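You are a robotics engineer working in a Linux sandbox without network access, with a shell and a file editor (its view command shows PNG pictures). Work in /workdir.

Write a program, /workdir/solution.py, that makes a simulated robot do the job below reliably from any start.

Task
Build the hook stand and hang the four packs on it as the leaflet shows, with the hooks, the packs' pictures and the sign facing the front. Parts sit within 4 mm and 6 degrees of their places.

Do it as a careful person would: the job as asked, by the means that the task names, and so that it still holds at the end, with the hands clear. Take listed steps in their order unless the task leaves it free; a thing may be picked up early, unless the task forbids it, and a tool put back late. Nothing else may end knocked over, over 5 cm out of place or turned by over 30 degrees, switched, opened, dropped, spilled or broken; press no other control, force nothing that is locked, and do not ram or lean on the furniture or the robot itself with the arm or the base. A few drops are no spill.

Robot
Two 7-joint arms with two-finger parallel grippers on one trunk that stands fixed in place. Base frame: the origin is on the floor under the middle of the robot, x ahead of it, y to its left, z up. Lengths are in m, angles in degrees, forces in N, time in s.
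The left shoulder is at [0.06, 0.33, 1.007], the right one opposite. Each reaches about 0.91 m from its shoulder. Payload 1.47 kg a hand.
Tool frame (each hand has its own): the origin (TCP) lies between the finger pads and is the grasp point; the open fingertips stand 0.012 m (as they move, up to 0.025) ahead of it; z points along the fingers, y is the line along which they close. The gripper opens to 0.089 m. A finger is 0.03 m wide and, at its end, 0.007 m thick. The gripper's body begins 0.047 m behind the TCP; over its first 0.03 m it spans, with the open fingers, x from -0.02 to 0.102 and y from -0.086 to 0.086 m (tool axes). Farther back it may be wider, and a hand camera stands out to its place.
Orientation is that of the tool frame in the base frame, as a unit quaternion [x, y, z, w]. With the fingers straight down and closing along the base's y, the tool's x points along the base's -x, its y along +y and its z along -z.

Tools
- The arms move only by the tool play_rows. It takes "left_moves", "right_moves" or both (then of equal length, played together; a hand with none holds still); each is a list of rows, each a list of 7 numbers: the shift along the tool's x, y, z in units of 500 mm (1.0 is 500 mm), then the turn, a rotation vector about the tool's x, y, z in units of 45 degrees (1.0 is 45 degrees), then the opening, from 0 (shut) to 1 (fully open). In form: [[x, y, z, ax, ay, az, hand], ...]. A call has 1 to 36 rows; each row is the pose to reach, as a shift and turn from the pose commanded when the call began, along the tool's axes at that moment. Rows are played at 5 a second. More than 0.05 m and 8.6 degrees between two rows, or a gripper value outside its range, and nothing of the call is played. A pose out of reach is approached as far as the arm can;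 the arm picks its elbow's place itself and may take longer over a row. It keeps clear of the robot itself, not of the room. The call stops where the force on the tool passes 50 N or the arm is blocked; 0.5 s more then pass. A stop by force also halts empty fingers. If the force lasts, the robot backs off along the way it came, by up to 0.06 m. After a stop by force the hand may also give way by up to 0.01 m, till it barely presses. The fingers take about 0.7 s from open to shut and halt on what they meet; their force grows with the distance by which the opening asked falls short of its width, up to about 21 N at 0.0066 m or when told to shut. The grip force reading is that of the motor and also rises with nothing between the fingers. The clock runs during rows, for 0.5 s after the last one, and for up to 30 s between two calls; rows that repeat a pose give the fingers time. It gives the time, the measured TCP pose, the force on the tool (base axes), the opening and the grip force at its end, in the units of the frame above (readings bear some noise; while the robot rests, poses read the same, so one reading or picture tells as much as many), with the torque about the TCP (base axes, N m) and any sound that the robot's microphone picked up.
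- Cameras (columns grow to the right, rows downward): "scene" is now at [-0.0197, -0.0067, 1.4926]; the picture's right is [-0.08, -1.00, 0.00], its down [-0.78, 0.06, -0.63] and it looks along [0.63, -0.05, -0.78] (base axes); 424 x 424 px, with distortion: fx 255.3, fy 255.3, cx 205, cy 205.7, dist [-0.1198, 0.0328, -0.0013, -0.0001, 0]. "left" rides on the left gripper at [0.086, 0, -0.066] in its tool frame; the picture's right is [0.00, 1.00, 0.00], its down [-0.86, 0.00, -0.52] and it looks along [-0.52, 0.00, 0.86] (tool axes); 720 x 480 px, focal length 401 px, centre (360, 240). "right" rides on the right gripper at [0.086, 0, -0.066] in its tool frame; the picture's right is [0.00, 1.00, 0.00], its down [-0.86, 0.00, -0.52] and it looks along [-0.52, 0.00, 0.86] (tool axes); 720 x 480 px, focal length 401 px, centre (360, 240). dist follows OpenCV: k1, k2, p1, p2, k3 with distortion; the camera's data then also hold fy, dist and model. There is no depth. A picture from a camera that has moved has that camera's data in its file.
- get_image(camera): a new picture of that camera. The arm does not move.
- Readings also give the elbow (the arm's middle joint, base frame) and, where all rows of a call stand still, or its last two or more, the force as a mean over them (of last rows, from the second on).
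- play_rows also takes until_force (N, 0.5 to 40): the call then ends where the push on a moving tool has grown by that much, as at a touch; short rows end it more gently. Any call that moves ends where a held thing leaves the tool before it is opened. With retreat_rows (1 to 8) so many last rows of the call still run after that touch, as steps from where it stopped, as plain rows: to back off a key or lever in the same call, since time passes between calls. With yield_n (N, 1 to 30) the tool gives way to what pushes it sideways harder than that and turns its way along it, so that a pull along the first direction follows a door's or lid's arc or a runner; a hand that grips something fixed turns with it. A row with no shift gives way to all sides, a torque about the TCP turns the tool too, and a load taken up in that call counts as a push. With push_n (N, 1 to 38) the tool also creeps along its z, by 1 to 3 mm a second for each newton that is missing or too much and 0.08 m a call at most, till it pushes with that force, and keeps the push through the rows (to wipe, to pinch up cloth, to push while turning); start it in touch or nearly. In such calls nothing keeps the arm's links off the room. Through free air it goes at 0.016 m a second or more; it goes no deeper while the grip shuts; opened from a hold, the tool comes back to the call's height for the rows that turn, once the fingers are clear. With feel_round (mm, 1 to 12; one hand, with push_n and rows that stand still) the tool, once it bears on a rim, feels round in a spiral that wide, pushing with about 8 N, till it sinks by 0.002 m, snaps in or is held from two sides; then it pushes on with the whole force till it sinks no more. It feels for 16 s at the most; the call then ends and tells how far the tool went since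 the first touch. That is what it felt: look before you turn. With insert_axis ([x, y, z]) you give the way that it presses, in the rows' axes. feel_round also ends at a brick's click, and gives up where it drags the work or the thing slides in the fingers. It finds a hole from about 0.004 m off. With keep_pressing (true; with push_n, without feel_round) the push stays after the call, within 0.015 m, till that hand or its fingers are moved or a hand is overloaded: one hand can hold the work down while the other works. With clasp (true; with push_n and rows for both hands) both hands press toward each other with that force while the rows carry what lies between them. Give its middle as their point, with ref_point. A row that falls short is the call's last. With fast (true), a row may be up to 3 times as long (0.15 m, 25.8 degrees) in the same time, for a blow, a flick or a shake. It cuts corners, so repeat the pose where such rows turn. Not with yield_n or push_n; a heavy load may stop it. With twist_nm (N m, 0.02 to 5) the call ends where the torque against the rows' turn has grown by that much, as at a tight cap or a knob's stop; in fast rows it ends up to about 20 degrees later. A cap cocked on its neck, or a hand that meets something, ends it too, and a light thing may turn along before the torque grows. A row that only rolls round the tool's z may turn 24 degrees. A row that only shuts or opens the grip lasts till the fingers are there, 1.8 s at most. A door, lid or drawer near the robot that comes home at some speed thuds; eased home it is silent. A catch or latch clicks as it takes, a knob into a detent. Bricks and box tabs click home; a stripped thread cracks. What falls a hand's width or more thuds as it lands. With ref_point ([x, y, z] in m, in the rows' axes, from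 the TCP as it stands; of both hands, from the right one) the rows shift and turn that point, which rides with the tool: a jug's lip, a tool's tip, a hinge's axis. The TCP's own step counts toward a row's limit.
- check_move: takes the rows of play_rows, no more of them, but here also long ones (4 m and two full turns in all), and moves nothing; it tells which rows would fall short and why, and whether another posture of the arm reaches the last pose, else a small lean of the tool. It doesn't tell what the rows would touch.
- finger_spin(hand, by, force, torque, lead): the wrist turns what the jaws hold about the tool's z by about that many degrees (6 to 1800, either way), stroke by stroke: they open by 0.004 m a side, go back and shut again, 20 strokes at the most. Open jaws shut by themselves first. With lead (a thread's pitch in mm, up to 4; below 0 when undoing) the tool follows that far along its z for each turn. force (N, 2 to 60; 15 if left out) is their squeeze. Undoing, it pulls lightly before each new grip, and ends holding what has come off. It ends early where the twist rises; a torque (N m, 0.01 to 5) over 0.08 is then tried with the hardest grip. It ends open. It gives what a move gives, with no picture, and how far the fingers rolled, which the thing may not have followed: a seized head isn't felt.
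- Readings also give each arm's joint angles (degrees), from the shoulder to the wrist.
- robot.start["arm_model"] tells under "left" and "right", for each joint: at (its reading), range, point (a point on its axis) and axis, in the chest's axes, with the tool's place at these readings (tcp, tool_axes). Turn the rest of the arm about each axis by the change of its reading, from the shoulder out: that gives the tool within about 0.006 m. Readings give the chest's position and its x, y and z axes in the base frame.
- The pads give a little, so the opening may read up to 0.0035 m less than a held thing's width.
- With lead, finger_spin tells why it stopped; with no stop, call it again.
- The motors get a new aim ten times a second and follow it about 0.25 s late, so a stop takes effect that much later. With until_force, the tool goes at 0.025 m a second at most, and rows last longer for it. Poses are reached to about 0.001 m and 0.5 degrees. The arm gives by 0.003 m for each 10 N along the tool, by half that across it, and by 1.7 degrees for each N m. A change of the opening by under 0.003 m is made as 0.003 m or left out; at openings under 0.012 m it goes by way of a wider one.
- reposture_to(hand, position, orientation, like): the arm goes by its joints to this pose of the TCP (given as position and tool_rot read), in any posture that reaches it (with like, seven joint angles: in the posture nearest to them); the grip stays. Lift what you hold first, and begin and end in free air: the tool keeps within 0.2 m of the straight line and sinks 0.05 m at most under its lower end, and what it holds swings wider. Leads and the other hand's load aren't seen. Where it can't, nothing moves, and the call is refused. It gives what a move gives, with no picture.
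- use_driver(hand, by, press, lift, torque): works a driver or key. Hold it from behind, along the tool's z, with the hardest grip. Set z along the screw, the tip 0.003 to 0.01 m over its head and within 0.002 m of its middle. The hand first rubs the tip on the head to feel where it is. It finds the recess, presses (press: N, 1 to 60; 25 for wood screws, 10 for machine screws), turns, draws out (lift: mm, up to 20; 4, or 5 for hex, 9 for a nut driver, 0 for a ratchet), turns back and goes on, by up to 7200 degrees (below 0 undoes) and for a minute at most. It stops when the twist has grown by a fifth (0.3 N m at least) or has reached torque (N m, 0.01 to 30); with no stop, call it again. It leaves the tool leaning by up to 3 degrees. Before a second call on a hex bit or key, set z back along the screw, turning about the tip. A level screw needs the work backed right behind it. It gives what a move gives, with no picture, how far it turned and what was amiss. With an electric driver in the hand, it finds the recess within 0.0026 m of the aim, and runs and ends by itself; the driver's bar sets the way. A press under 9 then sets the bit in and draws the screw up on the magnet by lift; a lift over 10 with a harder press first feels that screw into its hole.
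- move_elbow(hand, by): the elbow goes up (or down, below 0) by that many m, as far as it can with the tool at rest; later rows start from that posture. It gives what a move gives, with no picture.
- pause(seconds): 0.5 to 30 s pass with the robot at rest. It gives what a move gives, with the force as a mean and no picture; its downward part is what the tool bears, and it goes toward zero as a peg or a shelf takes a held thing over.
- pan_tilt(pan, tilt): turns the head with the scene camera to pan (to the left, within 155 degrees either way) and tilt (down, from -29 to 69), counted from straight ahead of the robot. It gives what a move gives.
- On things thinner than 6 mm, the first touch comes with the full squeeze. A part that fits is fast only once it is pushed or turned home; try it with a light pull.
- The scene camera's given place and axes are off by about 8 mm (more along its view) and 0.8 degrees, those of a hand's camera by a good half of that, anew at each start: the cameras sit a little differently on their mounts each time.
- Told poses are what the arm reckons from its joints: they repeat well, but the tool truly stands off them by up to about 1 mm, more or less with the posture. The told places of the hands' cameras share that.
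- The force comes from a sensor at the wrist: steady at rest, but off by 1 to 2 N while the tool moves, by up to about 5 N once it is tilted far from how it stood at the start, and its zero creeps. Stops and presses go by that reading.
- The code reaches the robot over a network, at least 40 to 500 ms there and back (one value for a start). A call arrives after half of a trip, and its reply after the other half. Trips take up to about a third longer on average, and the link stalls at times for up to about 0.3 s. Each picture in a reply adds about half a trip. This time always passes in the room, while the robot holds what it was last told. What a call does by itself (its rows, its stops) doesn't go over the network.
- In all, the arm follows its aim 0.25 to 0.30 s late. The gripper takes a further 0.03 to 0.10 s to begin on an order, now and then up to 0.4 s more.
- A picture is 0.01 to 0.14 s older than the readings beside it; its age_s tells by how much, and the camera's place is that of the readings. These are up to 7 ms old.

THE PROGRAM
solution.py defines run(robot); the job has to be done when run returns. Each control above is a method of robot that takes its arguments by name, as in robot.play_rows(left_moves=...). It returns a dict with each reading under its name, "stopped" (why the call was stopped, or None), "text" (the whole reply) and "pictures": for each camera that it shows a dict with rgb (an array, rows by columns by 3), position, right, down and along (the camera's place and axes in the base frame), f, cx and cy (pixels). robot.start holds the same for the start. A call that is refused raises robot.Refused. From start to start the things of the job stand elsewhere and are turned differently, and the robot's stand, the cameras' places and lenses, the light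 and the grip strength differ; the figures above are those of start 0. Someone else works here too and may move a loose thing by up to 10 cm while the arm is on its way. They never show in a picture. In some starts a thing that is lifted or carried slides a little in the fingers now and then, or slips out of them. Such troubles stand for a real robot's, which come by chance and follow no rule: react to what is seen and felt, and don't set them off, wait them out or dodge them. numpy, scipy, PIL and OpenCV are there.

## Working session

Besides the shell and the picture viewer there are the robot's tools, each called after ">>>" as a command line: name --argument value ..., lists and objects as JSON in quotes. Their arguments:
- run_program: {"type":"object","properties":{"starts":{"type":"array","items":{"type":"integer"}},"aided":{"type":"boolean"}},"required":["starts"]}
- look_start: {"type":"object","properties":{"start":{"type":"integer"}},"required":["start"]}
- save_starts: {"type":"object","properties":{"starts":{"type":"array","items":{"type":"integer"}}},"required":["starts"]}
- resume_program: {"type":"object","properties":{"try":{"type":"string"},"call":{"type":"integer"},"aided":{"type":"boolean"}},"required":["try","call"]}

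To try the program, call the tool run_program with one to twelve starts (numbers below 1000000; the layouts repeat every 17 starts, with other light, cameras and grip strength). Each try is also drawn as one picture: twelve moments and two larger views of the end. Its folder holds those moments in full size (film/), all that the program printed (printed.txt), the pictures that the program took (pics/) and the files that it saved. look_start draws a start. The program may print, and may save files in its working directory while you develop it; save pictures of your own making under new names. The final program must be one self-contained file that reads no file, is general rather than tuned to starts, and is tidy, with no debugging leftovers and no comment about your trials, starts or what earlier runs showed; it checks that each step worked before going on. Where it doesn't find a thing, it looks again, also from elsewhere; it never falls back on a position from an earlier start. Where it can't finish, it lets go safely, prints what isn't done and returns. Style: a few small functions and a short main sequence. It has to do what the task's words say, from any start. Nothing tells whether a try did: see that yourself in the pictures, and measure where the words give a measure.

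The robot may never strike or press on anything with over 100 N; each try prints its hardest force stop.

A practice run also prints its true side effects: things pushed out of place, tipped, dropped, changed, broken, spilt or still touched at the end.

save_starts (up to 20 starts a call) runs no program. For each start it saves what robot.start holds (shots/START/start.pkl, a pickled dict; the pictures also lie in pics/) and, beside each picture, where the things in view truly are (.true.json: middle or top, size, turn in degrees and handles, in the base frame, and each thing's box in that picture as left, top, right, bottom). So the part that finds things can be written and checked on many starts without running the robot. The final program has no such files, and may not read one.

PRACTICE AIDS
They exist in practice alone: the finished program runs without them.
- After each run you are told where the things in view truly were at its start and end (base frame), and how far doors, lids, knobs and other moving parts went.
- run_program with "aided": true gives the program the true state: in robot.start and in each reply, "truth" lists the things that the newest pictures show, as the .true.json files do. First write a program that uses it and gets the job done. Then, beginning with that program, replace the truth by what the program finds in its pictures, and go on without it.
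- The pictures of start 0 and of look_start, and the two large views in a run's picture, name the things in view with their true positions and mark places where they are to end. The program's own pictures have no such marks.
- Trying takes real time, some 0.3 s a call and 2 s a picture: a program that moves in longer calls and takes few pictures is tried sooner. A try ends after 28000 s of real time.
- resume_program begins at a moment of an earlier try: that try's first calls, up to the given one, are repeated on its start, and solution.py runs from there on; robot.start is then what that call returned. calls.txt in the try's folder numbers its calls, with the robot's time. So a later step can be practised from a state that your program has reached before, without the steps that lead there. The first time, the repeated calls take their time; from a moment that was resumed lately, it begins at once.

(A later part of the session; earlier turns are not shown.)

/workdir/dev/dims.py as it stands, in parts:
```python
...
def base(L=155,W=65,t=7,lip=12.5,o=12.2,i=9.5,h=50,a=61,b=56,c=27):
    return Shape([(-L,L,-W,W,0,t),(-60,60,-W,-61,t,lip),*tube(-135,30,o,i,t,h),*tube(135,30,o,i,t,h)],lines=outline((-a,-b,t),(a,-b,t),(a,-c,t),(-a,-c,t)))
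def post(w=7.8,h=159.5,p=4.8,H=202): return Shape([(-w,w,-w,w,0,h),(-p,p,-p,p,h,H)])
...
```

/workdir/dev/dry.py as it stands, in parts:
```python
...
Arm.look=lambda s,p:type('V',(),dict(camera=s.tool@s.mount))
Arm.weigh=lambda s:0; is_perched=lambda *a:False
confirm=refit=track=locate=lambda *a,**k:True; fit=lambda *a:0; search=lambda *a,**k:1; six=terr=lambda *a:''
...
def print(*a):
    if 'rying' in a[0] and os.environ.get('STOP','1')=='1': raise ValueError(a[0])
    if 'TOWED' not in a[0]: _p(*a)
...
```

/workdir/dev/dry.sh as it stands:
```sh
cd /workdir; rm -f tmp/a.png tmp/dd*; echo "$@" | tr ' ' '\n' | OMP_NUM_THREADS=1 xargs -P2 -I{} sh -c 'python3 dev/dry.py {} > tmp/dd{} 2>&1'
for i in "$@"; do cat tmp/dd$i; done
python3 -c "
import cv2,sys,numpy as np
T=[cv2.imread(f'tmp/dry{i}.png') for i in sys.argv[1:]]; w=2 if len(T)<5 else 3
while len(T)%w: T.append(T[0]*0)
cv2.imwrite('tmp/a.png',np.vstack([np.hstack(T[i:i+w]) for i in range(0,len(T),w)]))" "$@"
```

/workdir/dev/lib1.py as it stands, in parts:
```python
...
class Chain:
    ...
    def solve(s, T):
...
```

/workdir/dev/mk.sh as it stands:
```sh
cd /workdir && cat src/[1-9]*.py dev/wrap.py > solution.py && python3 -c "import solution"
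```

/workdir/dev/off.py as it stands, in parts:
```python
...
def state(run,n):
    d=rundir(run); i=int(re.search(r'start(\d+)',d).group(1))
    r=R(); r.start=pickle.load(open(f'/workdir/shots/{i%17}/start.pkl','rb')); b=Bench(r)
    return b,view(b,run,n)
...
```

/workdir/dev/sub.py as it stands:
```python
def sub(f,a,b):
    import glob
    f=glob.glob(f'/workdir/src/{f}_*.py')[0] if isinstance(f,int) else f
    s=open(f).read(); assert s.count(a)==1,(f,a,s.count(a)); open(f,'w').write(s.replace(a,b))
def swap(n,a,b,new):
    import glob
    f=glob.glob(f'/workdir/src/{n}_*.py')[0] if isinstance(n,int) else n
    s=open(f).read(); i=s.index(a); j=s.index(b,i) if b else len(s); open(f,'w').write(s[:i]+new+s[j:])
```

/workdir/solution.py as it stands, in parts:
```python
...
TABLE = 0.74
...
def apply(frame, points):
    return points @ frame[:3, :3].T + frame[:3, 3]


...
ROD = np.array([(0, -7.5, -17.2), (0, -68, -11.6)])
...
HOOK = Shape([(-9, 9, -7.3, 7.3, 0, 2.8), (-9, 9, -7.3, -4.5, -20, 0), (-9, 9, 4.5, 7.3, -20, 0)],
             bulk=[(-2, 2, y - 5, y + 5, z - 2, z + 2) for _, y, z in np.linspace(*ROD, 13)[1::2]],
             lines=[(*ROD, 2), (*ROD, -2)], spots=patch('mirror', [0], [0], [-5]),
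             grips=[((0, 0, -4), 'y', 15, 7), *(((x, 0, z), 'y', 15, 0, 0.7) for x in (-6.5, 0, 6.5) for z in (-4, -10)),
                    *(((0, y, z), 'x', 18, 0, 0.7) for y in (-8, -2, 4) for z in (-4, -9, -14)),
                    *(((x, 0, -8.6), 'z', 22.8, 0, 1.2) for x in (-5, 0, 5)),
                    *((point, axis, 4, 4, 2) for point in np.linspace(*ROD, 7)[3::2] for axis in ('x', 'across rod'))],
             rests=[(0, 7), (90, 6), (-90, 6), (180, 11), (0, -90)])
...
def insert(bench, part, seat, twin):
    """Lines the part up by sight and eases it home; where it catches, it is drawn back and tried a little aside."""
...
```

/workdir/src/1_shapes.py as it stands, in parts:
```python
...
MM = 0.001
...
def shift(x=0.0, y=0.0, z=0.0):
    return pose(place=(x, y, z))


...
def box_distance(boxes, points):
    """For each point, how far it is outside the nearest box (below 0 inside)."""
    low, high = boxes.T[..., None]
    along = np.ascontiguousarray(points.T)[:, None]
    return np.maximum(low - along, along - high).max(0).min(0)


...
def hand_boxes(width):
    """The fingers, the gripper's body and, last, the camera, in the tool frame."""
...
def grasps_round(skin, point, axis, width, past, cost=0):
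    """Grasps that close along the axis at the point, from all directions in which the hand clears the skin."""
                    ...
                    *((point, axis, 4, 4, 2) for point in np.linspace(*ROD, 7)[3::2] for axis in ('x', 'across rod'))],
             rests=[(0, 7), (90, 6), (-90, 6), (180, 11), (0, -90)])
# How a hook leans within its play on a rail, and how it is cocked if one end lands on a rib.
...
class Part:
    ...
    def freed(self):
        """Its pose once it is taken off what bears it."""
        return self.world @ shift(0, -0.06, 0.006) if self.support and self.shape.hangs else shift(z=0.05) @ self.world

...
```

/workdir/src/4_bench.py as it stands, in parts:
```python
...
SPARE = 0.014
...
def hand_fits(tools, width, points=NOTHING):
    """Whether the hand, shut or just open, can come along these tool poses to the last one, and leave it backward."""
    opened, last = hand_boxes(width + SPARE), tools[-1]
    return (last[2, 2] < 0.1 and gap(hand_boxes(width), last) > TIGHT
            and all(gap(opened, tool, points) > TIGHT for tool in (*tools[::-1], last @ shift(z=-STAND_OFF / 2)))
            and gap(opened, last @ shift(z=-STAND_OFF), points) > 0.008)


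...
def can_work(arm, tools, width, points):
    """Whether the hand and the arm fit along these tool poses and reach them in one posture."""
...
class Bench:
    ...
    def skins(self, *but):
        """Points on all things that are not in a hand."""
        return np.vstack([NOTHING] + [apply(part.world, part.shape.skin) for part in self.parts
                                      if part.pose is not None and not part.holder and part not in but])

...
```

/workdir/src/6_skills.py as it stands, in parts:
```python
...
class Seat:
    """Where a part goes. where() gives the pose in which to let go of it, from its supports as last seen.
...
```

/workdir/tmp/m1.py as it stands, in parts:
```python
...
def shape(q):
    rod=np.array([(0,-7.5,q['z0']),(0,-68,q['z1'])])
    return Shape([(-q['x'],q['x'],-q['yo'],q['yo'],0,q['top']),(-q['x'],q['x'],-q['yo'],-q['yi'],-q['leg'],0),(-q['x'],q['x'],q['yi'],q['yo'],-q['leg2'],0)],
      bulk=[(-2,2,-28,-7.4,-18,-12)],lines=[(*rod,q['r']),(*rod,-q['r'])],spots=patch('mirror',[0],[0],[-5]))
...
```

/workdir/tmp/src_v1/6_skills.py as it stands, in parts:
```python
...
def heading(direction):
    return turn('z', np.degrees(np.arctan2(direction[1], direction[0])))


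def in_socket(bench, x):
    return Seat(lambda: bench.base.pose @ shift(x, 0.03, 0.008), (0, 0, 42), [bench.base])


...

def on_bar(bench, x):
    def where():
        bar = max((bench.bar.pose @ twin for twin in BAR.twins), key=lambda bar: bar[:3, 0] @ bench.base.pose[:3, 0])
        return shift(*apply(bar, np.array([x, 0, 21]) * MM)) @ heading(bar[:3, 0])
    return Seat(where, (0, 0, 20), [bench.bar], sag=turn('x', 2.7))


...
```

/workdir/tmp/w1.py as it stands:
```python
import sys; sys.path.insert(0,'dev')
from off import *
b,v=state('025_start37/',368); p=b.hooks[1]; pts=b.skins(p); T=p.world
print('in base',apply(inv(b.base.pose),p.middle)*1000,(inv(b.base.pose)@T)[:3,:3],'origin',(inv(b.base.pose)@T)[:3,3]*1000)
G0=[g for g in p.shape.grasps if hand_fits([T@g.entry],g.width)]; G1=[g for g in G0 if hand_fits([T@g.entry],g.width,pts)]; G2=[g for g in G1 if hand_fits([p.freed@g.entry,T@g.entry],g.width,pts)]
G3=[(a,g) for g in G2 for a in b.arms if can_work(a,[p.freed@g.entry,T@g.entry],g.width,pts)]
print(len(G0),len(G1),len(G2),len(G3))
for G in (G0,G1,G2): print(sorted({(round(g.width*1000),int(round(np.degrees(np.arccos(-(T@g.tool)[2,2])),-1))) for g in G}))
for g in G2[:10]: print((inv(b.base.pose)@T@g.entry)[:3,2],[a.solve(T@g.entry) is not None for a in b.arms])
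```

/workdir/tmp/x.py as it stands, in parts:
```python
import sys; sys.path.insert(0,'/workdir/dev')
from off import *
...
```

```bash
cd /workdir && cat > tmp/e.py <<'EOF'
import sys; sys.path.insert(0,'/workdir/dev')
from sub import *
sub(1,"*((point, axis, 4, 4, 2) for point in np.linspace(*ROD, 7)[3::2] for axis in ('x', 'across rod'))],",
"*(((0, -48, -13.5), axis, 4, past, 2) for axis in ('x', 'across rod') for past in (4, 0, -4, -8))],")
EOF
python3 tmp/e.py && sh dev/mk.sh && OMP_NUM_THREADS=1 timeout 300 python3 tmp/w1.py; python3 -c "
from solution import *
print(len(HOOK.grasps), sum(g.is_square for g in HOOK.grasps), sum(g.is_square and g.width<.005 for g in HOOK.grasps))
for r in HOOK.rests:
    P=apply(r,HOOK.skin); low=HOOK.skin[P[:,2]<TABLE+.0008]; print(np.round(low.min(0)*1000),np.round(low.max(0)*1000))
"
```

```text
in base [114.1  -7.2  14.7] [[ 0.  -0.2 -1. ]
 [-0.1  1.  -0.2]
 [ 1.   0.1  0. ]] origin [99.3 20.5 17.4]
476 2 0 0
[(4, 50), (4, 60), (4, 70), (15, 10), (15, 20), (15, 30), (15, 40), (15, 50), (15, 60), (15, 70), (23, 0), (23, 10), (23, 20), (23, 30), (23, 40), (23, 50), (23, 60), (23, 70)]
[(15, 40)]
[]
5960 1192 208
[ -2. -68. -16.] [  2. -48. -14.]
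[  2. -68. -20.] [ 9. -2.  3.]
[ -9. -68. -20.] [-2. -2.  3.]
[-9. -7.  3.] [ 9. -7.  3.]
[ -9.   7. -20.] [9. 7. 3.]
```

```bash
cd /workdir && cat > tmp/e.py <<'EOF'
import sys; sys.path.insert(0,'/workdir/dev')
from sub import *
sub(1,"axis, 4, past, 2) for axis in ('x', 'across rod') for past in (4, 0, -4, -8))],","axis, 4.3, past, 2) for axis in ('x', 'across rod') for past in (4, 0, -4, -8))],")
sub(1,"rests=[(0, 7), (90, 6)","rests=[(0, 6), (90, 6)")
EOF
python3 tmp/e.py && sh dev/mk.sh && OMP_NUM_THREADS=1 timeout 300 python3 tmp/w1.py; cat dev/inject.py; cat tmp/inject.txt; cat dev/dryfall.sh; cat dev/wrap.py
```

```text
in base [114.1  -7.2  14.7] [[ 0.  -0.2 -1. ]
 [-0.1  1.  -0.2]
 [ 1.   0.1  0. ]] origin [99.3 20.5 17.4]
576 2 0 0
[(4, 0), (4, 10), (4, 20), (4, 30), (4, 40), (4, 50), (4, 60), (4, 70), (15, 10), (15, 20), (15, 30), (15, 40), (15, 50), (15, 60), (15, 70), (23, 0), (23, 10), (23, 20), (23, 30), (23, 40), (23, 50), (23, 60), (23, 70)]
[(15, 40)]
[]


# ======== drop injection
DROPPED = set(); RNG = np.random.default_rng(int(time.time())); KINDS = open('/workdir/tmp/inject.txt').read().split()
def go(self, arm, goal):
    joints = arm.solve(goal)
    if joints is None: raise Trouble(f'the {arm.side} arm does not reach')
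    if arm.is_at(goal): return
    way = self.route(arm, joints)
    for p in self.load(arm):
        if p.name not in DROPPED and any(k.replace('_', ' ') in p.name for k in KINDS):
            DROPPED.add(p.name); Q = [arm.joints] + way; L = np.cumsum([0] + [abs(b - a) @ LEVERS for a, b in zip(Q, Q[1:])]); u = RNG.random(); s = u * L[-1]
            for q, l in zip(way, L[1:]):
                if l < s: arm.swing(q)
            arm.swing(np.array([np.interp(s, L, c) for c in np.array(Q).T]))
            o = arm.opening; arm.grip(arm.width + .005); arm.robot.pause(seconds=1); arm.grip(o)
            print('DROP', p.name, '%.2f' % u, p.middle * 1000)
            raise Trouble('injected drop')
    for q in way: arm.swing(q)
Bench.go = go
_place = place
def place(b, p, seat):
    if any(s in FAILED for s in seat.supports): return
    try: _place(b, p, seat); print('PLACED', p.name)
    except Trouble as t:
        print('FAILED', p.name, t); FAILED.append(p)
        if p.holder or p.shape in (POST, BAR): raise
FAILED = []; LIMIT[0] = 3000
post_1 bar hook pack
cd /workdir; K=$1; N=$2; shift 2; echo "$@" | tr ' ' '\n' | OMP_NUM_THREADS=1 xargs -P2 -I{} sh -c "python3 dev/dryfall.py {} $K $N > tmp/df{} 2>&1"
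for i in "$@"; do cat tmp/df$i; done | sort -s -k2,4


# ======== dev logging
import pickle, time, traceback
np.set_printoptions(suppress=True, linewidth=200, precision=1)
T0 = time.time(); LIMIT = [2100]; TRUTH = []; NCALL = [0]; B = []
_N = dict(base='stand base', board='parts board', cross='cross bar', sign='offer sign', red='hair tie pack', green='dental floss pack', yellow='plaster pack', purple='lip balm pack', leaflet='leaflet', post='stand post', hook='display hook')
def terr(p):
    c = [t for t in TRUTH if t['name'] == _N.get(p.name.split()[0])]
    if not c or p.pose is None: return ''
    t = min(c, key=lambda t: norm(p.middle - t['centre'])); W = p.world; n = 360 / len(p.shape.twins)
    return 'err %s yaw %.1f tilt %.1f/%s' % ((p.middle - t['centre']) * 1000, (np.degrees(np.arctan2(W[1, 0], W[0, 0])) - t['yaw'] + n / 2) % n - n / 2, np.degrees(np.arccos(min(W[2, 2], 1))), t['tilt'])
def six(T): return '%s%s' % (T[:3, 3] * 1000, np.degrees(rotvec(T)))
def overlay(v, parts, s=2):
    im = cv2.resize(np.uint8(v.image)[..., ::-1], None, fx=s, fy=s, interpolation=cv2.INTER_CUBIC)
    for p in parts:
        if p.pose is None: continue
        for u in v.pixels(v.model_edges(p, v.parts)[0]): cv2.circle(im, tuple(int(round(a)) for a in (u + .5) * s - .5), 1, (0, 255, 0), -1)
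    return im[::-1, ::-1]
class Spy:
    def __init__(s, robot): s.r = robot; s.start = dict(robot.start); s.start['pictures'] = dict(s.start.get('pictures') or {}); [s.start['pictures'].update(robot.get_image(camera=c)['pictures']) for c in ('left', 'right') if c not in s.start['pictures']]; s.Refused = robot.Refused; s.pending = None
    def flush(s):
        if s.pending:
            v, n = s.pending; s.pending = None
            cv2.imwrite(f'ov{n:03d}.jpg', overlay(v, v.parts))
    def __getattr__(s, name):
        def call(**kw):
            s.flush()
            if time.time() - T0 > LIMIT[0]: raise TimeoutError
            try: r = getattr(s.r, name)(**kw)
            except s.Refused as e: print('  REFUSED', name, e); raise
            NCALL[0] += 1
            if name == 'get_image': TRUTH[:] = r.get('truth', []); s.picture = r
            if name in ('play_rows', 'reposture_to'):
                side = kw.get('hand') or ('left' if 'left_moves' in kw else 'right')
                opt = {k: v for k, v in kw.items() if k in ('until_force', 'push_n', 'feel_round', 'yield_n')}
                if r['stopped'] or opt or r.get('sound') or r.get('sounds'):
                    print(f'  #{NCALL[0]} {name} {side} {opt} f', np.array(r[side + '_wrist_force']), 'w %.1f' % (r[side + '_grip_width'] * 1000), 'T', np.array(r[side + '_ft_torque']) * 100, (r['stopped'] or '')[:90], {k: v for k, v in r.items() if k not in s.start and k != 'truth' and 'allow' not in k and 'stopped' not in k} or '')
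            return r
        return call
_look = Arm.look
def look(self, parts):
    v = _look(self, parts); v.n = NCALL[0]; self.robot.pending = v, v.n
    pickle.dump(dict(side=self.side, picture=self.robot.picture['pictures'][self.side], truth=list(TRUTH), width=self.width, mount=self.mount, told_mount=self.told_mount, grey=getattr(self, 'grey', None),
                     parts=[(p.name, p.pose, p.holder and p.holder.side, p.support and p.support.name) for p in parts]), open(f'v{v.n:03d}.pkl', 'wb'))
    return v
Arm.look = look
_init = Bench.__init__
def init(self, robot): _init(self, robot); B.append(self)
Bench.__init__ = init
_reach = reach_for
def reach_for(bench, arm, part, g):
    T = part.world @ g.entry
    print(f'#{NCALL[0]} PLAN', part.name, arm.side, 'w %.0f' % (g.width * 1000), 'at', g.tool[:3, 3] * 1000, 'tilt %.0f' % np.degrees(np.arcsin(T[2, 0])), 'cam', g.tool[:3, 0], 'cost %.1f' % g.cost, 'cpu %.0f' % time.process_time())
    return _reach(bench, arm, part, g)
_refit = refit
def refit(p, views, *a, **k):
    o = p.world; ok = _refit(p, views, *a, **k)
    if not views: print('  NOVIEW', p.name); return ok
    print(f'  v{views[-1].n} fit', p.name + '*' * bool(p.holder), 'moved', six(inv(o) @ p.world), 'agree %.2f' % agreement(p, views), terr(p), '' if ok else 'UNSEEN')
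    return ok
_track = track
def track(p, views, d):
    o = p.world; ok = _track(p, views, d)
    print(f'  v{views[-1].n} track', p.name + '*' * (views[0].arm is not p.holder), 'moved', six(inv(o) @ p.world), 'agree %.2f' % agreement(p, views), terr(p), '' if ok else 'UNSEEN', six(views[0].mount) if views[0].arm is not p.holder else '')
    return ok
_side_view = side_view
def side_view(*a):
    r = _side_view(*a)
    if not r: print('  NOSIDE')
    return r
_locate = locate
def locate(b, p):
    o = p.world; print(f'#{NCALL[0]} LOCATE', p.name); _locate(b, p); print(f'  #{NCALL[0]} located, moved', six(inv(o) @ p.world), terr(p))
_best_fit = best_fit
def best_fit(p, views, slack, starts, share=0):
    r = _best_fit(p, views, slack, starts, share)
    if share and NCALL[0] > 32: print(f'  v{views[-1].n} best', p.name, len(views), '%.2f' % r, p.middle * 1000, terr(p), 'cpu %.0f' % time.process_time())
    return r
_plan_towing = plan_towing
def plan_towing(b):
    legs, things = _plan_towing(b)
    print('TOW %.2f' % remoteness(outer_reaches(b), b.base.pose), [(x, *np.rint(way[-1][:2, 3] * 1000).tolist(), round(np.degrees(np.arctan2(way[-1][1, 0], way[-1][0, 0])))) for x, way in legs], [p.name for p in things])
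    return legs, things
_misfit = Part.misfit
def misfit(self, where):
    r = _misfit(self, where)
    if r[0] < .035: print('  misfit', self.name, '%.1f %.1fdeg' % (r[0] * 1000, r[1]), (inv(where) @ self.world)[:3, 3] * 1000)
    return r
Part.misfit = misfit
def report(robot):
    robot.pan_tilt(pan=0, tilt=45); T = robot.get_image(camera='scene').get('truth')
    if not T: return
    get = lambda n: [t for t in T if t['name'] == n]
    b = get('stand base')[0]; posts = get('stand post'); Bp = shift(*b['centre'][:2], TABLE) @ turn('z', b['yaw'])
    if len(posts) == 2:
        d = np.subtract(posts[0]['centre'], posts[1]['centre']); d *= np.sign(d @ Bp[:3, 0])
        if abs(norm(d) - .27) < .005: Bp = shift(*b['centre'][:2], TABLE) @ heading(d)
    want = [('stand post', (x, 30, 109), 90) for x in (-135, 135)] + [('cross bar', (0, 30, 181), 180)] + [('display hook', (x, -.5, 180.5), 360) for x in SEATS] + [(_N[c], (x, -8, 136), 360) for c, x in zip(('red', 'green', 'yellow', 'purple'), SEATS)] + [('offer sign', (0, 30, 219), 360)]
    out = []; good = True
    for n, w, m in want:
        if not get(n): out.append(n + ' ?'); good = False; continue
        t = min(get(n), key=lambda t: norm(apply(inv(Bp), np.array(t['centre'])) * 1000 - w)); e = apply(inv(Bp), np.array(t['centre'])) * 1000 - w; y = (t['yaw'] - b['yaw'] + m / 2) % m - m / 2
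        good &= norm(e) < 4 and np.hypot(y, t['tilt']) < 6
        out.append('%s %.0f,%.0f,%.0f/%.0f/%d' % (n.split()[-1], *e + 0., y, t['tilt']))
    print('RESULT', 'OK' if good else 'BAD', ' '.join(out).replace('-0', '0'))
def restore(bench, run, n):
    import glob
    A = {a.side: a for a in bench.arms}; P = {p.name: p for p in bench.parts}
    for f in sorted(glob.glob(f'/workdir/runs/{run}*/v*.pkl')):
        if int(f[-7:-4]) > n: break
        D = pickle.load(open(f, 'rb')); a = A[D['side']]; a.mount, a.told_mount, a.grey = D['mount'], D['told_mount'], D['grey']
    for name, T, h, s in D['parts']:
        P[name].pose, P[name].holder, P[name].support = T, A.get(h), P.get(s)
    for a in bench.arms:
        a.opening = a.width
        for p in bench.load(a):
            p.grasp = min(p.shape.grasps, key=lambda g: norm(g.tool @ p.pose - np.eye(4))); a.opening = max(0, p.grasp.width - p.shape.squeeze)
    NCALL[0] = n + 1
_run = run
def run(robot):
    spy = Spy(robot); t = time.time()
    try: _run(spy)
    except Exception: print(traceback.format_exc())
    spy.flush(); report(robot)
    print('END calls', NCALL[0], 'real %.0f cpu %.0f' % (time.time() - t, time.process_time())); print(' ' * 3000)
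```

```bash
cd /workdir && cat > tmp/w2.py <<'EOF'
import sys; sys.path.insert(0,'dev')
from off import *
b,v=state('025_start37/',368); p=b.hooks[1]; T=p.world
for q in b.parts: print(q.name, apply(inv(b.base.pose),q.middle)*1000, q.support and q.support.name)
G0=[g for g in p.shape.grasps if g.is_square and g.width<.005 and hand_fits([T@g.entry],g.width)]
for g in G0:
    t=T@g.entry; L=inv(b.base.pose)@t
    print(L[:3,2],L[:3,0],[(q.name,round(x*1000)) for q in b.parts if q is not p and (x:=min(box_distance(hand_boxes(g.width+SPARE),apply(inv(t@shift(z=-d))@q.world,q.shape.skin)).min() for d in (0,.027,.055)))<.008])
EOF
OMP_NUM_THREADS=1 timeout 300 python3 tmp/w2.py
```

```text
base [ 0.  0. 25.] None
board [ 330.6 -233.5   24.4] None
post 1 [136.3  30.6 108.2] base
post 2 [-134.9   30.1  108.8] base
cross bar [  0.   29.8 180.9] base
hook 1 [ 278.5 -166.5   39.5] board
hook 2 [114.1  -7.2  14.7] None
hook 3 [ 368.6 -199.6   39.5] board
hook 4 [ 413.7 -216.1   39.4] board
red pack [-284.6   44.1   48.8] None
yellow pack [-481.5 -109.    48.9] None
green pack [-228.8 -239.5   48.7] None
purple pack [-318.4 -243.9   48.7] None
sign [-401.6  -33.7   29.3] None
leaflet [  84.6 -496.   350.4] None
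[-0.1  0.4 -0.9] [ 0.1 -0.9 -0.4] [('base', -3)]
[-0.1  0.4 -0.9] [-0.1  0.9  0.4] [('base', -3), ('post 1', -7), ('cross bar', -7)]
[-0.   0.3 -1. ] [ 0.1 -1.  -0.3] [('base', -1)]
[-0.   0.3 -1. ] [-0.1  1.   0.3] [('base', -1), ('post 1', -7), ('cross bar', -15)]
[-0.   0.1 -1. ] [ 0.1 -1.  -0.1] [('base', 0), ('post 1', -5), ('cross bar', -4)]
[-0.   0.1 -1. ] [-0.1  1.   0.1] [('base', 0), ('post 1', -2), ('cross bar', -6)]
[ 0.  -0.1 -1. ] [ 0.1 -1.   0.1] [('base', 0), ('post 1', -9), ('cross bar', -12)]
[ 0.  -0.1 -1. ] [-0.1  1.  -0.1] [('base', 0), ('post 1', -8), ('cross bar', -12)]
[ 0.  -0.3 -1. ] [ 0.1 -1.   0.3] [('base', -2), ('post 1', -38), ('cross bar', -38)]
[ 0.  -0.3 -1. ] [-0.1  1.  -0.3] [('base', -2), ('post 1', -38), ('cross bar', -38)]
[ 0.  -0.4 -0.9] [ 0.1 -0.9  0.4] [('base', -2), ('post 1', -36), ('cross bar', -29)]
[ 0.  -0.4 -0.9] [-0.1  0.9 -0.4] [('base', -2), ('post 1', -36), ('cross bar', -29)]
[-0.1  0.7 -0.7] [-0.1  0.7  0.7] [('base', -3)]
[-0.1  0.6 -0.8] [ 0.1 -0.8 -0.6] [('base', -1)]
[-0.1  0.6 -0.8] [-0.1  0.8  0.6] [('base', -1), ('post 1', 2)]
[-0.1  0.4 -0.9] [ 0.1 -0.9 -0.4] [('base', -1)]
[-0.1  0.4 -0.9] [-0.1  0.9  0.4] [('base', -1), ('post 1', -7), ('cross bar', -7)]
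[ 0.  -0.3 -1. ] [ 0.1 -1.   0.3] [('base', 1), ('post 1', -38), ('cross bar', -38)]
[ 0.  -0.3 -1. ] [-0.1  1.  -0.3] [('base', 1), ('post 1', -38), ('cross bar', -38)]
[ 0.  -0.4 -0.9] [ 0.1 -0.9  0.4] [('base', 0), ('post 1', -35), ('cross bar', -29)]
[ 0.  -0.4 -0.9] [-0.1  0.9 -0.4] [('base', 0), ('post 1', -35), ('cross bar', -29)]
[ 0.1 -0.6 -0.8] [ 0.1 -0.8  0.6] [('base', -4), ('post 1', -21), ('cross bar', -6)]
[ 0.1 -0.6 -0.8] [-0.1  0.8 -0.6] [('base', -4), ('post 1', -21), ('cross bar', -12)]
[ 0.1 -0.7 -0.7] [ 0.1 -0.7  0.7] [('base', -8), ('post 1', -20), ('cross bar', -15)]
[-0.1  0.8 -0.6] [-0.1  0.6  0.8] [('base', -2)]
[-0.1  0.7 -0.7] [-0.1  0.7  0.7] [('base', -2)]
[ 0.1 -0.6 -0.8] [ 0.1 -0.8  0.6] [('base', -4), ('post 1', -21), ('cross bar', -6)]
[ 0.1 -0.6 -0.8] [-0.1  0.8 -0.6] [('base', -4), ('post 1', -21), ('cross bar', -12)]
[ 0.1 -0.7 -0.7] [ 0.1 -0.7  0.7] [('base', -6), ('post 1', -20), ('cross bar', -15)]
[-0.1  0.9 -0.4] [-0.   0.4  0.9] [('base', -2)]
[-0.1  0.8 -0.6] [-0.1  0.6  0.8] [('base', -1)]
[ 0.1 -0.7 -0.7] [ 0.1 -0.7  0.7] [('base', -6), ('post 1', -16), ('cross bar', -14)]
```

View /workdir/runs/025_start37/ov368.jpg

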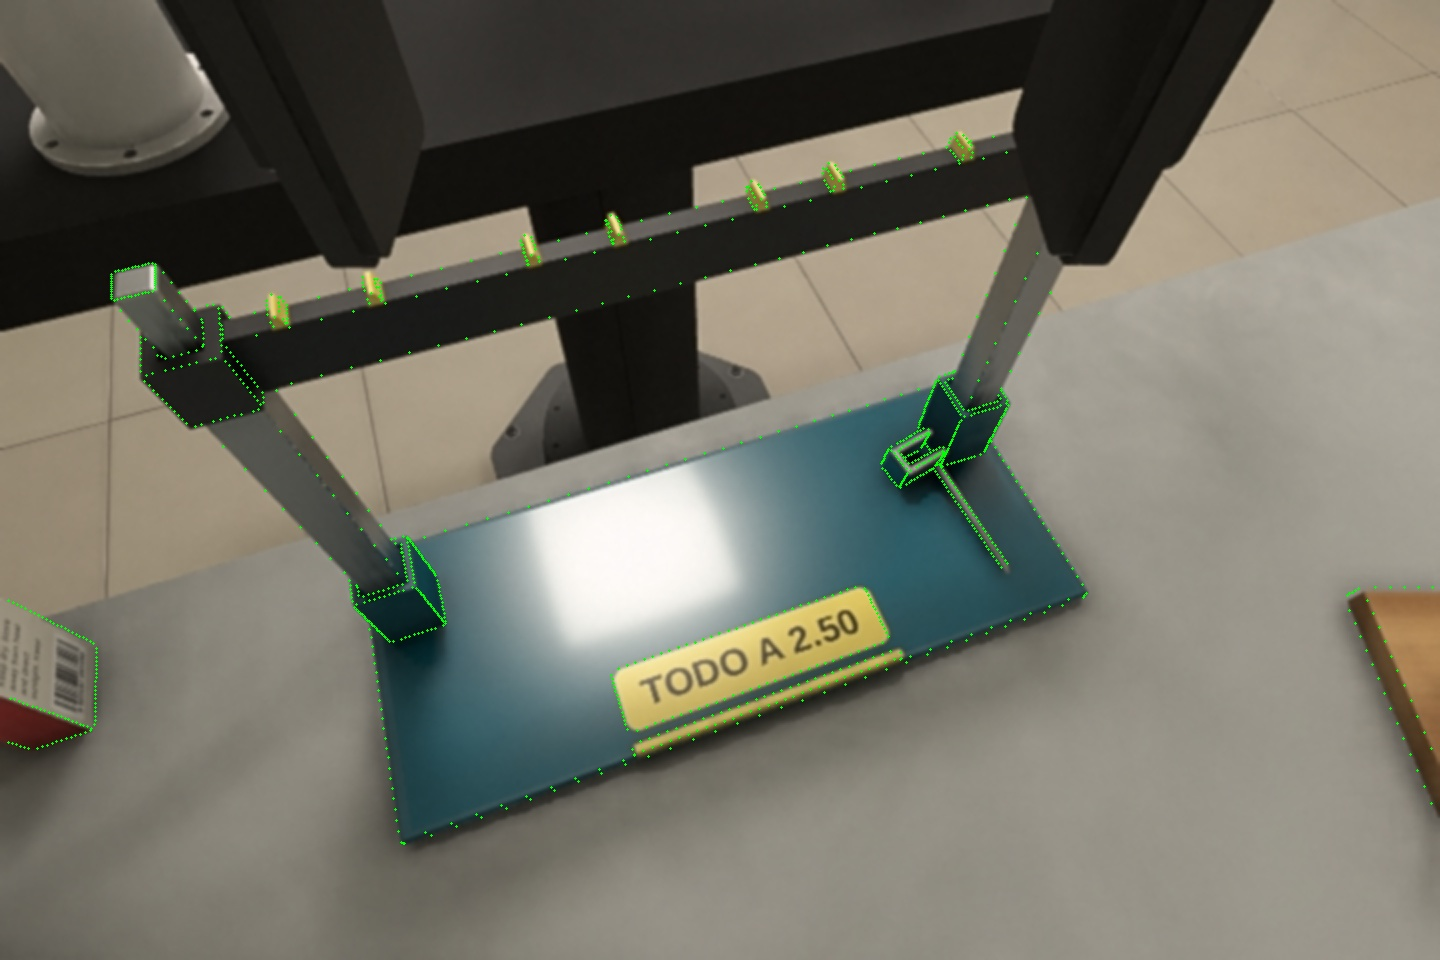

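```bash
cd /workdir && cat > tmp/w3.py <<'EOF'
import sys; sys.path.insert(0,'dev')
from off import *
b,v=state('025_start37/',368); p=b.hooks[1]; T=p.world; pts=b.skins(p)
for y in (-14,-20,-26,-32,-40):
  for past in (6,4,2,0,-2,-4,-6):
    z=np.interp(-y,-ROD[:,1],ROD[:,2])
    G=[g for g in grasps_round(HOOK.skin,(0,y,z),'across rod',4.3,past,2) if g.is_square]
    G2=[g for g in G if hand_fits([p.freed@g.entry,T@g.entry],g.width,pts)]
    G3=[g for g in G2 if any(can_work(a,[p.freed@g.entry,T@g.entry],g.width,pts) for a in b.arms)]
    if G2: print(y,past,len(G),[int(np.degrees(np.arccos(-(T@g.tool)[2,2]))) for g in G2],len(G3))
EOF
OMP_NUM_THREADS=1 timeout 300 python3 tmp/w3.py; cat dev/dryfall.py
```

```text
exec(open('/workdir/dev/dry.py').read().split("if __name__")[0])
i=int(sys.argv[1]); KINDS=sys.argv[2].split(','); REP=int(sys.argv[3]); rng=np.random.default_rng(i); _place=place; DONE=set()
def save(b): return [(p.pose,p.holder,p.support) for p in b.parts],[(a.joints,a.tool,a.aim,a.width,a.opening) for a in b.arms]
def load(b,S):
    for p,s in zip(b.parts,S[0]): p.pose,p.holder,p.support=s
    for a,s in zip(b.arms,S[1]): a.joints,a.tool,a.aim,a.width,a.opening=s
def place(b,p,seat):
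    kind=[k for k in('post','bar','hook','pack','sign') if k in p.name][0]
    if kind in KINDS and kind not in DONE and (kind in('bar','sign') or rng.random()<.5 or sum(kind in q.name for q in b.todo)==1):
        DONE.add(kind); S=save(b); a0,a1=p.middle,apply(seat.at(0),p.shape.middle)
        for r,rest in list(enumerate(p.shape.rests))*REP:
            for _ in range(999):
                xy=(a0+(a1-a0)*rng.random()+rng.normal(0,.05,3))[:2]; yaw=rng.integers(360); T=turn('z',yaw)@rest; T=shift(*(xy-apply(T,p.shape.middle)[:2]))@T
                for q in(b.base,b.board):
                    if box_distance(q.shape.boxes[:1],apply(inv(q.pose),np.array([[*xy,TABLE+.001]])))[0]<0: T=shift(z=q.shape.boxes[0,2,1]+.0002)@T
                sk=apply(T,p.shape.skin)
                if b.on_table(sk,0).all() and all(box_distance(q.shape.boxes,apply(inv(q.world),sk)).min()>0 for q in b.parts if q is not p): break
            p.settle(T); LOG.clear(); t=time.time()
            try: _place(b,p,seat); res='ok'
            except Exception as e: res='FAIL '+str(e)[14:50]; pickle.dump(dict(parts=[(p.name,p.pose,p.holder and p.holder.side,p.support and p.support.name,p.grasp and tuple(p.grasp)) for p in b.parts],arms=[(a.joints,a.tool,a.width,a.opening) for a in b.arms]),open(f'/workdir/tmp/state{i}{kind}{r}.pkl','wb'))
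            _p(i,kind,'rest',r,np.int32(xy*1000),yaw,''.join(LOG).replace('.','').replace('sss','').replace(p.name.split()[0][:4]+':',''),res,'%.0fs'%(time.time()-t),flush=True); load(b,S)
        if DONE==set(KINDS): sys.exit()
    _place(b,p,seat)
r=R(); r.start=pickle.load(open(f'/workdir/shots/{i}/start.pkl','rb')); TR=truth(i); run(r)
```

```bash
cd /workdir && cat > tmp/w3.py <<'EOF'
import sys; sys.path.insert(0,'dev')
from off import *
b,v=state('025_start37/',368); p=b.hooks[1]; T=p.world; pts=b.skins(p)
for g in p.shape.grasps:
    t=T@g.entry
    if hand_fits([t],g.width,pts):
        L=inv(b.base.pose)@t
        print(g.width,g.cost,g.is_square,L[:3,2],L[:3,0],[hand_fits([shift(z=h)@t,t],g.width,pts) for h in (.01,.02,.03,.04)],[(a.solve(t) is not None,can_work(a,[t],g.width,pts)) for a in b.arms])
print(b.base.pose)
EOF
OMP_NUM_THREADS=1 timeout 300 python3 tmp/w3.py
```

```text
0.015 2.578581123232227 False [ 0.5  0.5 -0.7] [-0.8 -0.1 -0.6] [np.True_, np.True_, np.True_, False] [(False, False), (True, False)]
0.015 2.578581123232227 False [ 0.5  0.5 -0.7] [0.8 0.1 0.6] [np.True_, np.True_, np.True_, False] [(False, False), (True, False)]
[[ 0.  -1.  -0.   0.5]
 [ 1.   0.  -0.  -0.1]
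 [ 0.  -0.   1.   0.7]
 [ 0.   0.   0.   1. ]]
```

```bash
cd /workdir && for f in runs/*/printed.txt; do awk -v f=$(basename $(dirname $f)) '/PLAN/{p=$3" "$4; n0=substr($1,2)} /left the tool/ && /#/{print f, p, substr($1,2)-n0, $2, $4,$5}' $f; done; ls runs | cut -c1-3 | uniq -c | tail -14 | tr '\n' ' '
```

```text
016_start13 cross bar 13 reposture_to {} f
016_start21 base right 8 play_rows {'until_force': 25}
020_start3 red pack 10 reposture_to {} f
021_start16 hook 2 12 reposture_to {} f
024_start24 hook 2 17 reposture_to {} f
024_start32 base right 9 play_rows {'until_force': 25}
025_start37 cross bar 8 play_rows {'until_force': 10}
025_start37 hook 2 12 reposture_to {} f
025_start38 base right 9 play_rows {'until_force': 25}
025_start45 cross bar 9 play_rows {'until_force': 10}
      1 012       1 013       2 014       1 015      10 016       1 017       1 018       1 019       4 020       4 021       6 022       2 023       6 024      12 025 
```

```bash
cd /workdir && python3 - <<'EOF'
import sys; sys.path.insert(0,'dev')
from sub import *
sub('dev/dry.py',"is_perched=lambda *a:False","check_perch=lambda *a:False; aligned=lambda v,k:v")
EOF
timeout 550 sh dev/dry.sh 5 16
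```

```text
5  TOW158.5 sign:r0@-0..... cros:r0@-0...... base:r20... base:r20. TOW0.6 post:l30.....sss post:l30.......sss..... cros:r0@-0......sss hook:l2..... hook:l2...... hook:l10..... hook:l10.... hook:r12...... yell:r10..... gree:r0....... red:r10.... purp:r10......... sign:r0@-0.....sss.. 41s remote 0.648
16  TOW37.3 cros:l0@-0... base:l10.. TOW0.5 post:l30.....sss post:l30......sss..... cros:l10@-3......sss hook:l2...... hook:l2..... hook:l10.... hook:l10..... yell:l20... gree:r20.... purp:r20...... red:r10........... sign:l10@-1.......sss.. 23s remote 0.455
```

```bash
cd /workdir && cat dev/res.sh; grep -h RESULT runs/02[245]*/printed.txt | sed 's/RESULT //; s/post/P/g; s/hook/H/g; s/pack/K/g' | cut -c1-220
```

```text
cd /workdir; for d in runs/$1*; do echo "== $d"; grep -h 'rying\|RESULT\|^END\|Trouble\|Error\|REFUSED\|not done\|Not done' $d/printed.txt | grep -v raise | cut -c1-250; done
OK P 0,0,0/0/0 P 0,0,0/0/0 bar 0,-1,0/0/2 H 0,-1,-1/0/4 H 0,0,-1/0/4 H 0,-1,-1/0/4 H -1,-1,-1/0/4 K 1,1,-2/0/1 K 0,0,-2/0/1 K 1,0,-2/0/1 K 0,1,-2/0/1 sign 0,-1,0/0/2
OK P 0,0,0/0/1 P 0,0,0/0/0 bar 0,-1,0/1/1 H 0,-1,-1/1/4 H 0,-1,-1/1/4 H 0,-1,-1/1/4 H 0,0,-1/1/4 K 1,2,-2/0/1 K 1,0,-2/1/1 K 1,0,-2/0/1 K 1,0,-2/0/1 sign 0,-2,0/1/1
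OK P -1,0,0/0/0 P 0,0,0/0/0 bar 0,-1,0/0/1 H 0,-1,-1/0/4 H 0,-1,-1/0/4 H -1,0,-1/0/4 H -1,-1,-1/0/4 K -1,-1,-2/1/1 K 0,0,-2/0/1 K -1,1,-2/0/1 K -2,0,-2/0/1 sign 0,-1,0/0/1
OK P 1,-1,0/0/1 P 0,-1,0/0/1 bar 1,-2,0/0/2 H 0,-2,-1/0/4 H 0,-1,-1/0/4 H 0,-1,-1/0/4 H 0,-2,-1/0/4 K 0,0,-2/0/1 K 0,-2,-2/0/1 K 0,-1,-2/1/1 K 0,0,-2/0/1 sign 1,-2,0/0/2
BAD P 0,-1,0/0/0 P 0,-1,0/0/0 bar 0,-1,0/0/4 H -1,-1,-2/0/6 H -2,-1,-2/0/6 H 0,-1,-2/0/6 H -1,-2,-2/0/6 K -1,1,-2/0/1 K 0,1,-2/0/1 K 0,1,-2/0/1 K -1,1,-2/0/1 sign -1,-2,0/0/4
BAD P 0,0,0/0/0 P 0,0,0/0/0 bar 0,0,0/0/0 H 47,-154,-140/112/2 H -19,-154,-140/112/2 H -85,-154,-140/112/2 H -151,-154,-140/112/2 K 251,356,-88/72/0 K 106,255,-88/92/0 K -33,395,-88/56/0 K -234,443,-88/-148/0 sign -34,-4
BAD P 1,0,0/-1/0 P 1,0,0/0/0 bar 0,-1,0/0/0 H -1,-1,0/0/2 H -1,-1,1/0/0 H -1,-1,0/0/3 H -1,0,0/0/3 K -281,-227,-88/-135/0 K -225,-164,-88/169/0 K -668,7,-88/-85/0 K -369,-275,-88/170/0 sign -464,-140,-190/65/0
BAD P -1,0,0/0/1 P 0,0,0/0/1 bar -1,-1,0/0/1 H 6,-2,1/0/14 H -1,-2,-1/0/4 H -1,-1,-1/0/4 H -2,-2,-1/0/4 K 6,0,1/0/4 K 0,0,-2/0/1 K -1,-1,-1/0/1 K -1,1,-2/0/1 sign 0,-2,0/0/1
BAD P 0,-1,0/0/1 P 0,-1,0/0/1 bar 0,-1,0/0/3 H -1,-1,-2/0/6 H -1,-1,-2/0/6 H -1,-2,-2/0/6 H -1,-2,-2/0/6 K -1,2,-2/0/1 K 1,1,-2/0/2 K 0,1,-2/0/1 K 0,2,-2/0/1 sign 0,-2,0/0/3
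OK P -1,-1,0/0/1 P -1,-1,0/0/1 bar -1,-2,0/0/2 H 0,-1,-1/0/4 H -1,-2,-1/0/4 H 0,-2,-1/0/4 H -1,-2,-1/0/4 K 0,-1,-2/0/1 K -2,-1,-2/0/1 K 1,0,-2/0/1 K 0,1,-2/0/1 sign 0,-3,0/0/2
OK P -1,0,0/0/1 P 0,0,0/0/1 bar 0,-1,0/0/2 H -2,-2,-1/0/4 H -1,-1,-1/0/4 H -2,-1,-1/0/4 H -1,-1,-1/0/4 K -2,-2,-2/0/1 K -2,-1,-2/0/1 K -1,0,-2/0/1 K 0,0,-2/0/1 sign -1,-2,0/0/2
OK P 0,0,0/0/1 P 0,0,0/0/1 bar 0,-2,0/0/2 H -1,-1,-1/0/4 H -1,-1,-1/0/4 H -1,-2,-1/0/4 H -1,-1,-1/0/4 K 0,-1,-2/0/1 K 0,-1,-2/0/1 K -1,-2,-2/0/1 K -1,0,-2/0/1 sign 0,-2,0/0/2
OK P 0,-1,0/0/1 P 0,-1,0/0/1 bar -1,-2,0/0/2 H -1,-2,-1/0/4 H -1,-2,-1/0/4 H -2,-1,-1/0/4 H -1,-1,-1/0/4 K -2,-1,-2/0/1 K -1,0,-2/0/1 K -1,0,-2/-1/1 K -1,0,-2/-1/1 sign -1,-3,0/0/2
OK P 0,0,0/0/0 P 0,0,0/0/0 bar 0,-1,0/0/2 H 0,-1,-1/0/5 H 0,-1,-1/0/5 H 0,-1,-1/0/5 H 0,-1,-1/0/5 K 1,1,-2/0/1 K -1,1,-2/0/0 K 1,0,-2/0/1 K 0,2,-2/0/0 sign 0,-2,0/0/2
OK P 0,-1,0/0/1 P 0,-1,0/0/1 bar 0,-3,0/0/3 H 0,-2,-1/0/5 H 0,-2,-1/0/5 H -1,-2,-1/0/5 H -1,-2,-1/0/5 K 1,0,-2/0/1 K 1,-1,-2/0/0 K 0,0,-2/0/0 K 0,0,-2/0/0 sign 0,-4,0/0/3
BAD P 0,0,0/0/0 P 0,0,0/0/0 bar 0,-1,0/0/2 H 0,-1,-1/0/4 H 0,-1,-1/0/4 H -1,-1,-1/0/5 H -67,-1,-1/0/5 K 0,-2,-2/0/1 K 1,1,0/0/1 K 0,0,-2/0/0 K 2,1,-2/0/1 sign -1,-229,-190/145/0
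OK P -1,-1,0/0/1 P 0,-1,0/0/0 bar -1,-2,0/0/1 H -1,-2,-1/0/4 H -1,-1,-1/0/4 H -1,-2,-1/0/4 H -2,-1,-1/0/4 K -1,-2,-2/0/1 K -2,-1,-2/0/1 K -1,-2,-2/0/1 K -2,0,-2/0/1 sign 0,-3,0/0/1
BAD P 1,1,0/0/0 P 1,1,0/0/0 bar 0,0,0/0/0 H 213,-7,-166/-78/90 H 147,-7,-166/-78/90 H 81,-7,-166/-78/90 H 15,-7,-166/-78/90 K -186,53,-88/-89/0 K -196,-232,-88/171/0 K -515,-99,-88/121/0 K -418,-236,-88/158/0 sign -402,-
OK P 0,0,0/0/1 P 0,0,0/0/1 bar 0,-1,0/0/1 H 0,-2,-1/0/4 H -1,-2,-1/0/4 H 0,-1,-1/0/4 H -1,-2,-1/0/4 K 0,-1,-1/0/1 K 0,1,-2/0/1 K 0,0,-2/0/1 K 0,-1,-2/0/1 sign 1,-2,0/0/1
OK P 0,-1,0/0/1 P 0,-1,0/0/1 bar 1,-2,0/0/2 H -1,-1,-1/0/5 H -1,-1,-1/0/5 H -1,-2,-1/0/5 H -1,-1,-1/0/5 K 0,1,-2/0/0 K -1,0,-2/0/0 K 0,0,-2/0/0 K 0,0,-2/0/0 sign 0,-2,0/0/2
OK P -1,-1,0/0/1 P 0,-1,0/0/0 bar -1,-2,0/0/2 H -1,-1,-1/0/4 H 0,-1,-1/0/4 H -2,-2,-1/0/4 H 0,-2,-1/0/4 K -1,0,-2/0/1 K 0,-1,-2/0/1 K -1,0,-2/-1/1 K 0,0,-2/0/1 sign -1,-2,0/0/2
BAD P 0,-1,0/0/0 P 0,-1,0/0/0 bar 0,0,0/0/0 H 1,0,-1/0/3 H 1,0,0/0/1 H 0,0,-1/0/3 H -1,0,0/0/1 K 424,-143,-88/-25/0 K 289,-7,-88/-154/0 K 155,-160,-88/-59/0 K 179,52,-88/-7/0 sign -95,-162,-190/-9/0
OK P 0,-1,0/0/0 P 0,-1,0/0/0 bar 0,-2,0/0/1 H 1,-1,-1/0/4 H 1,-2,-1/0/4 H 1,-2,-1/0/4 H 0,-2,-1/0/4 K 1,0,-2/1/1 K 2,-1,-2/1/1 K 1,0,-2/1/1 K 1,0,-2/1/1 sign 0,-2,0/0/1
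OK P 0,-1,0/0/1 P 0,-1,0/0/0 bar 0,-2,0/0/2 H -1,-2,-1/0/4 H -1,-2,-1/0/4 H 0,-1,-1/0/4 H 1,-2,-1/0/4 K 0,1,-2/2/1 K -2,0,-2/0/1 K 0,0,-2/0/1 K 2,0,-2/1/1 sign 0,-3,0/0/2
```

```bash
cd /workdir && cat > tmp/e.py <<'EOF'
import sys; sys.path.insert(0,'/workdir/dev')
from sub import *
swap(7,"def in_socket(bench, x):","def on_bar(",'''# Posts and sleeves are drawn forward by their play (mm) as they sink, so that the packs' weight tips them less.
PLAY = 0.7


def in_socket(bench, x):
    return Seat(lambda: bench.base.pose @ shift(x, 0.03 - PLAY * MM, 0.008), (0, PLAY, 42), [bench.base], engaged=25)


def on_pins(bench, height):
    def where():
        a, b = sorted((apply(post.pose, np.array([0, 0, 0.2])) for post in bench.posts), key=itemgetter(0))
        return bench.base.pose @ shift(*(a + b)[:2] / 2, height * MM) @ heading(b - a) @ shift(y=-PLAY * MM)
    return Seat(where, (0, PLAY, 210 - height), bench.posts, hover=35)


''')
EOF
python3 tmp/e.py && sh dev/mk.sh && rm -rf tmp/src_v7 && cp -r src tmp/src_v7
```

```text
(no output)
```

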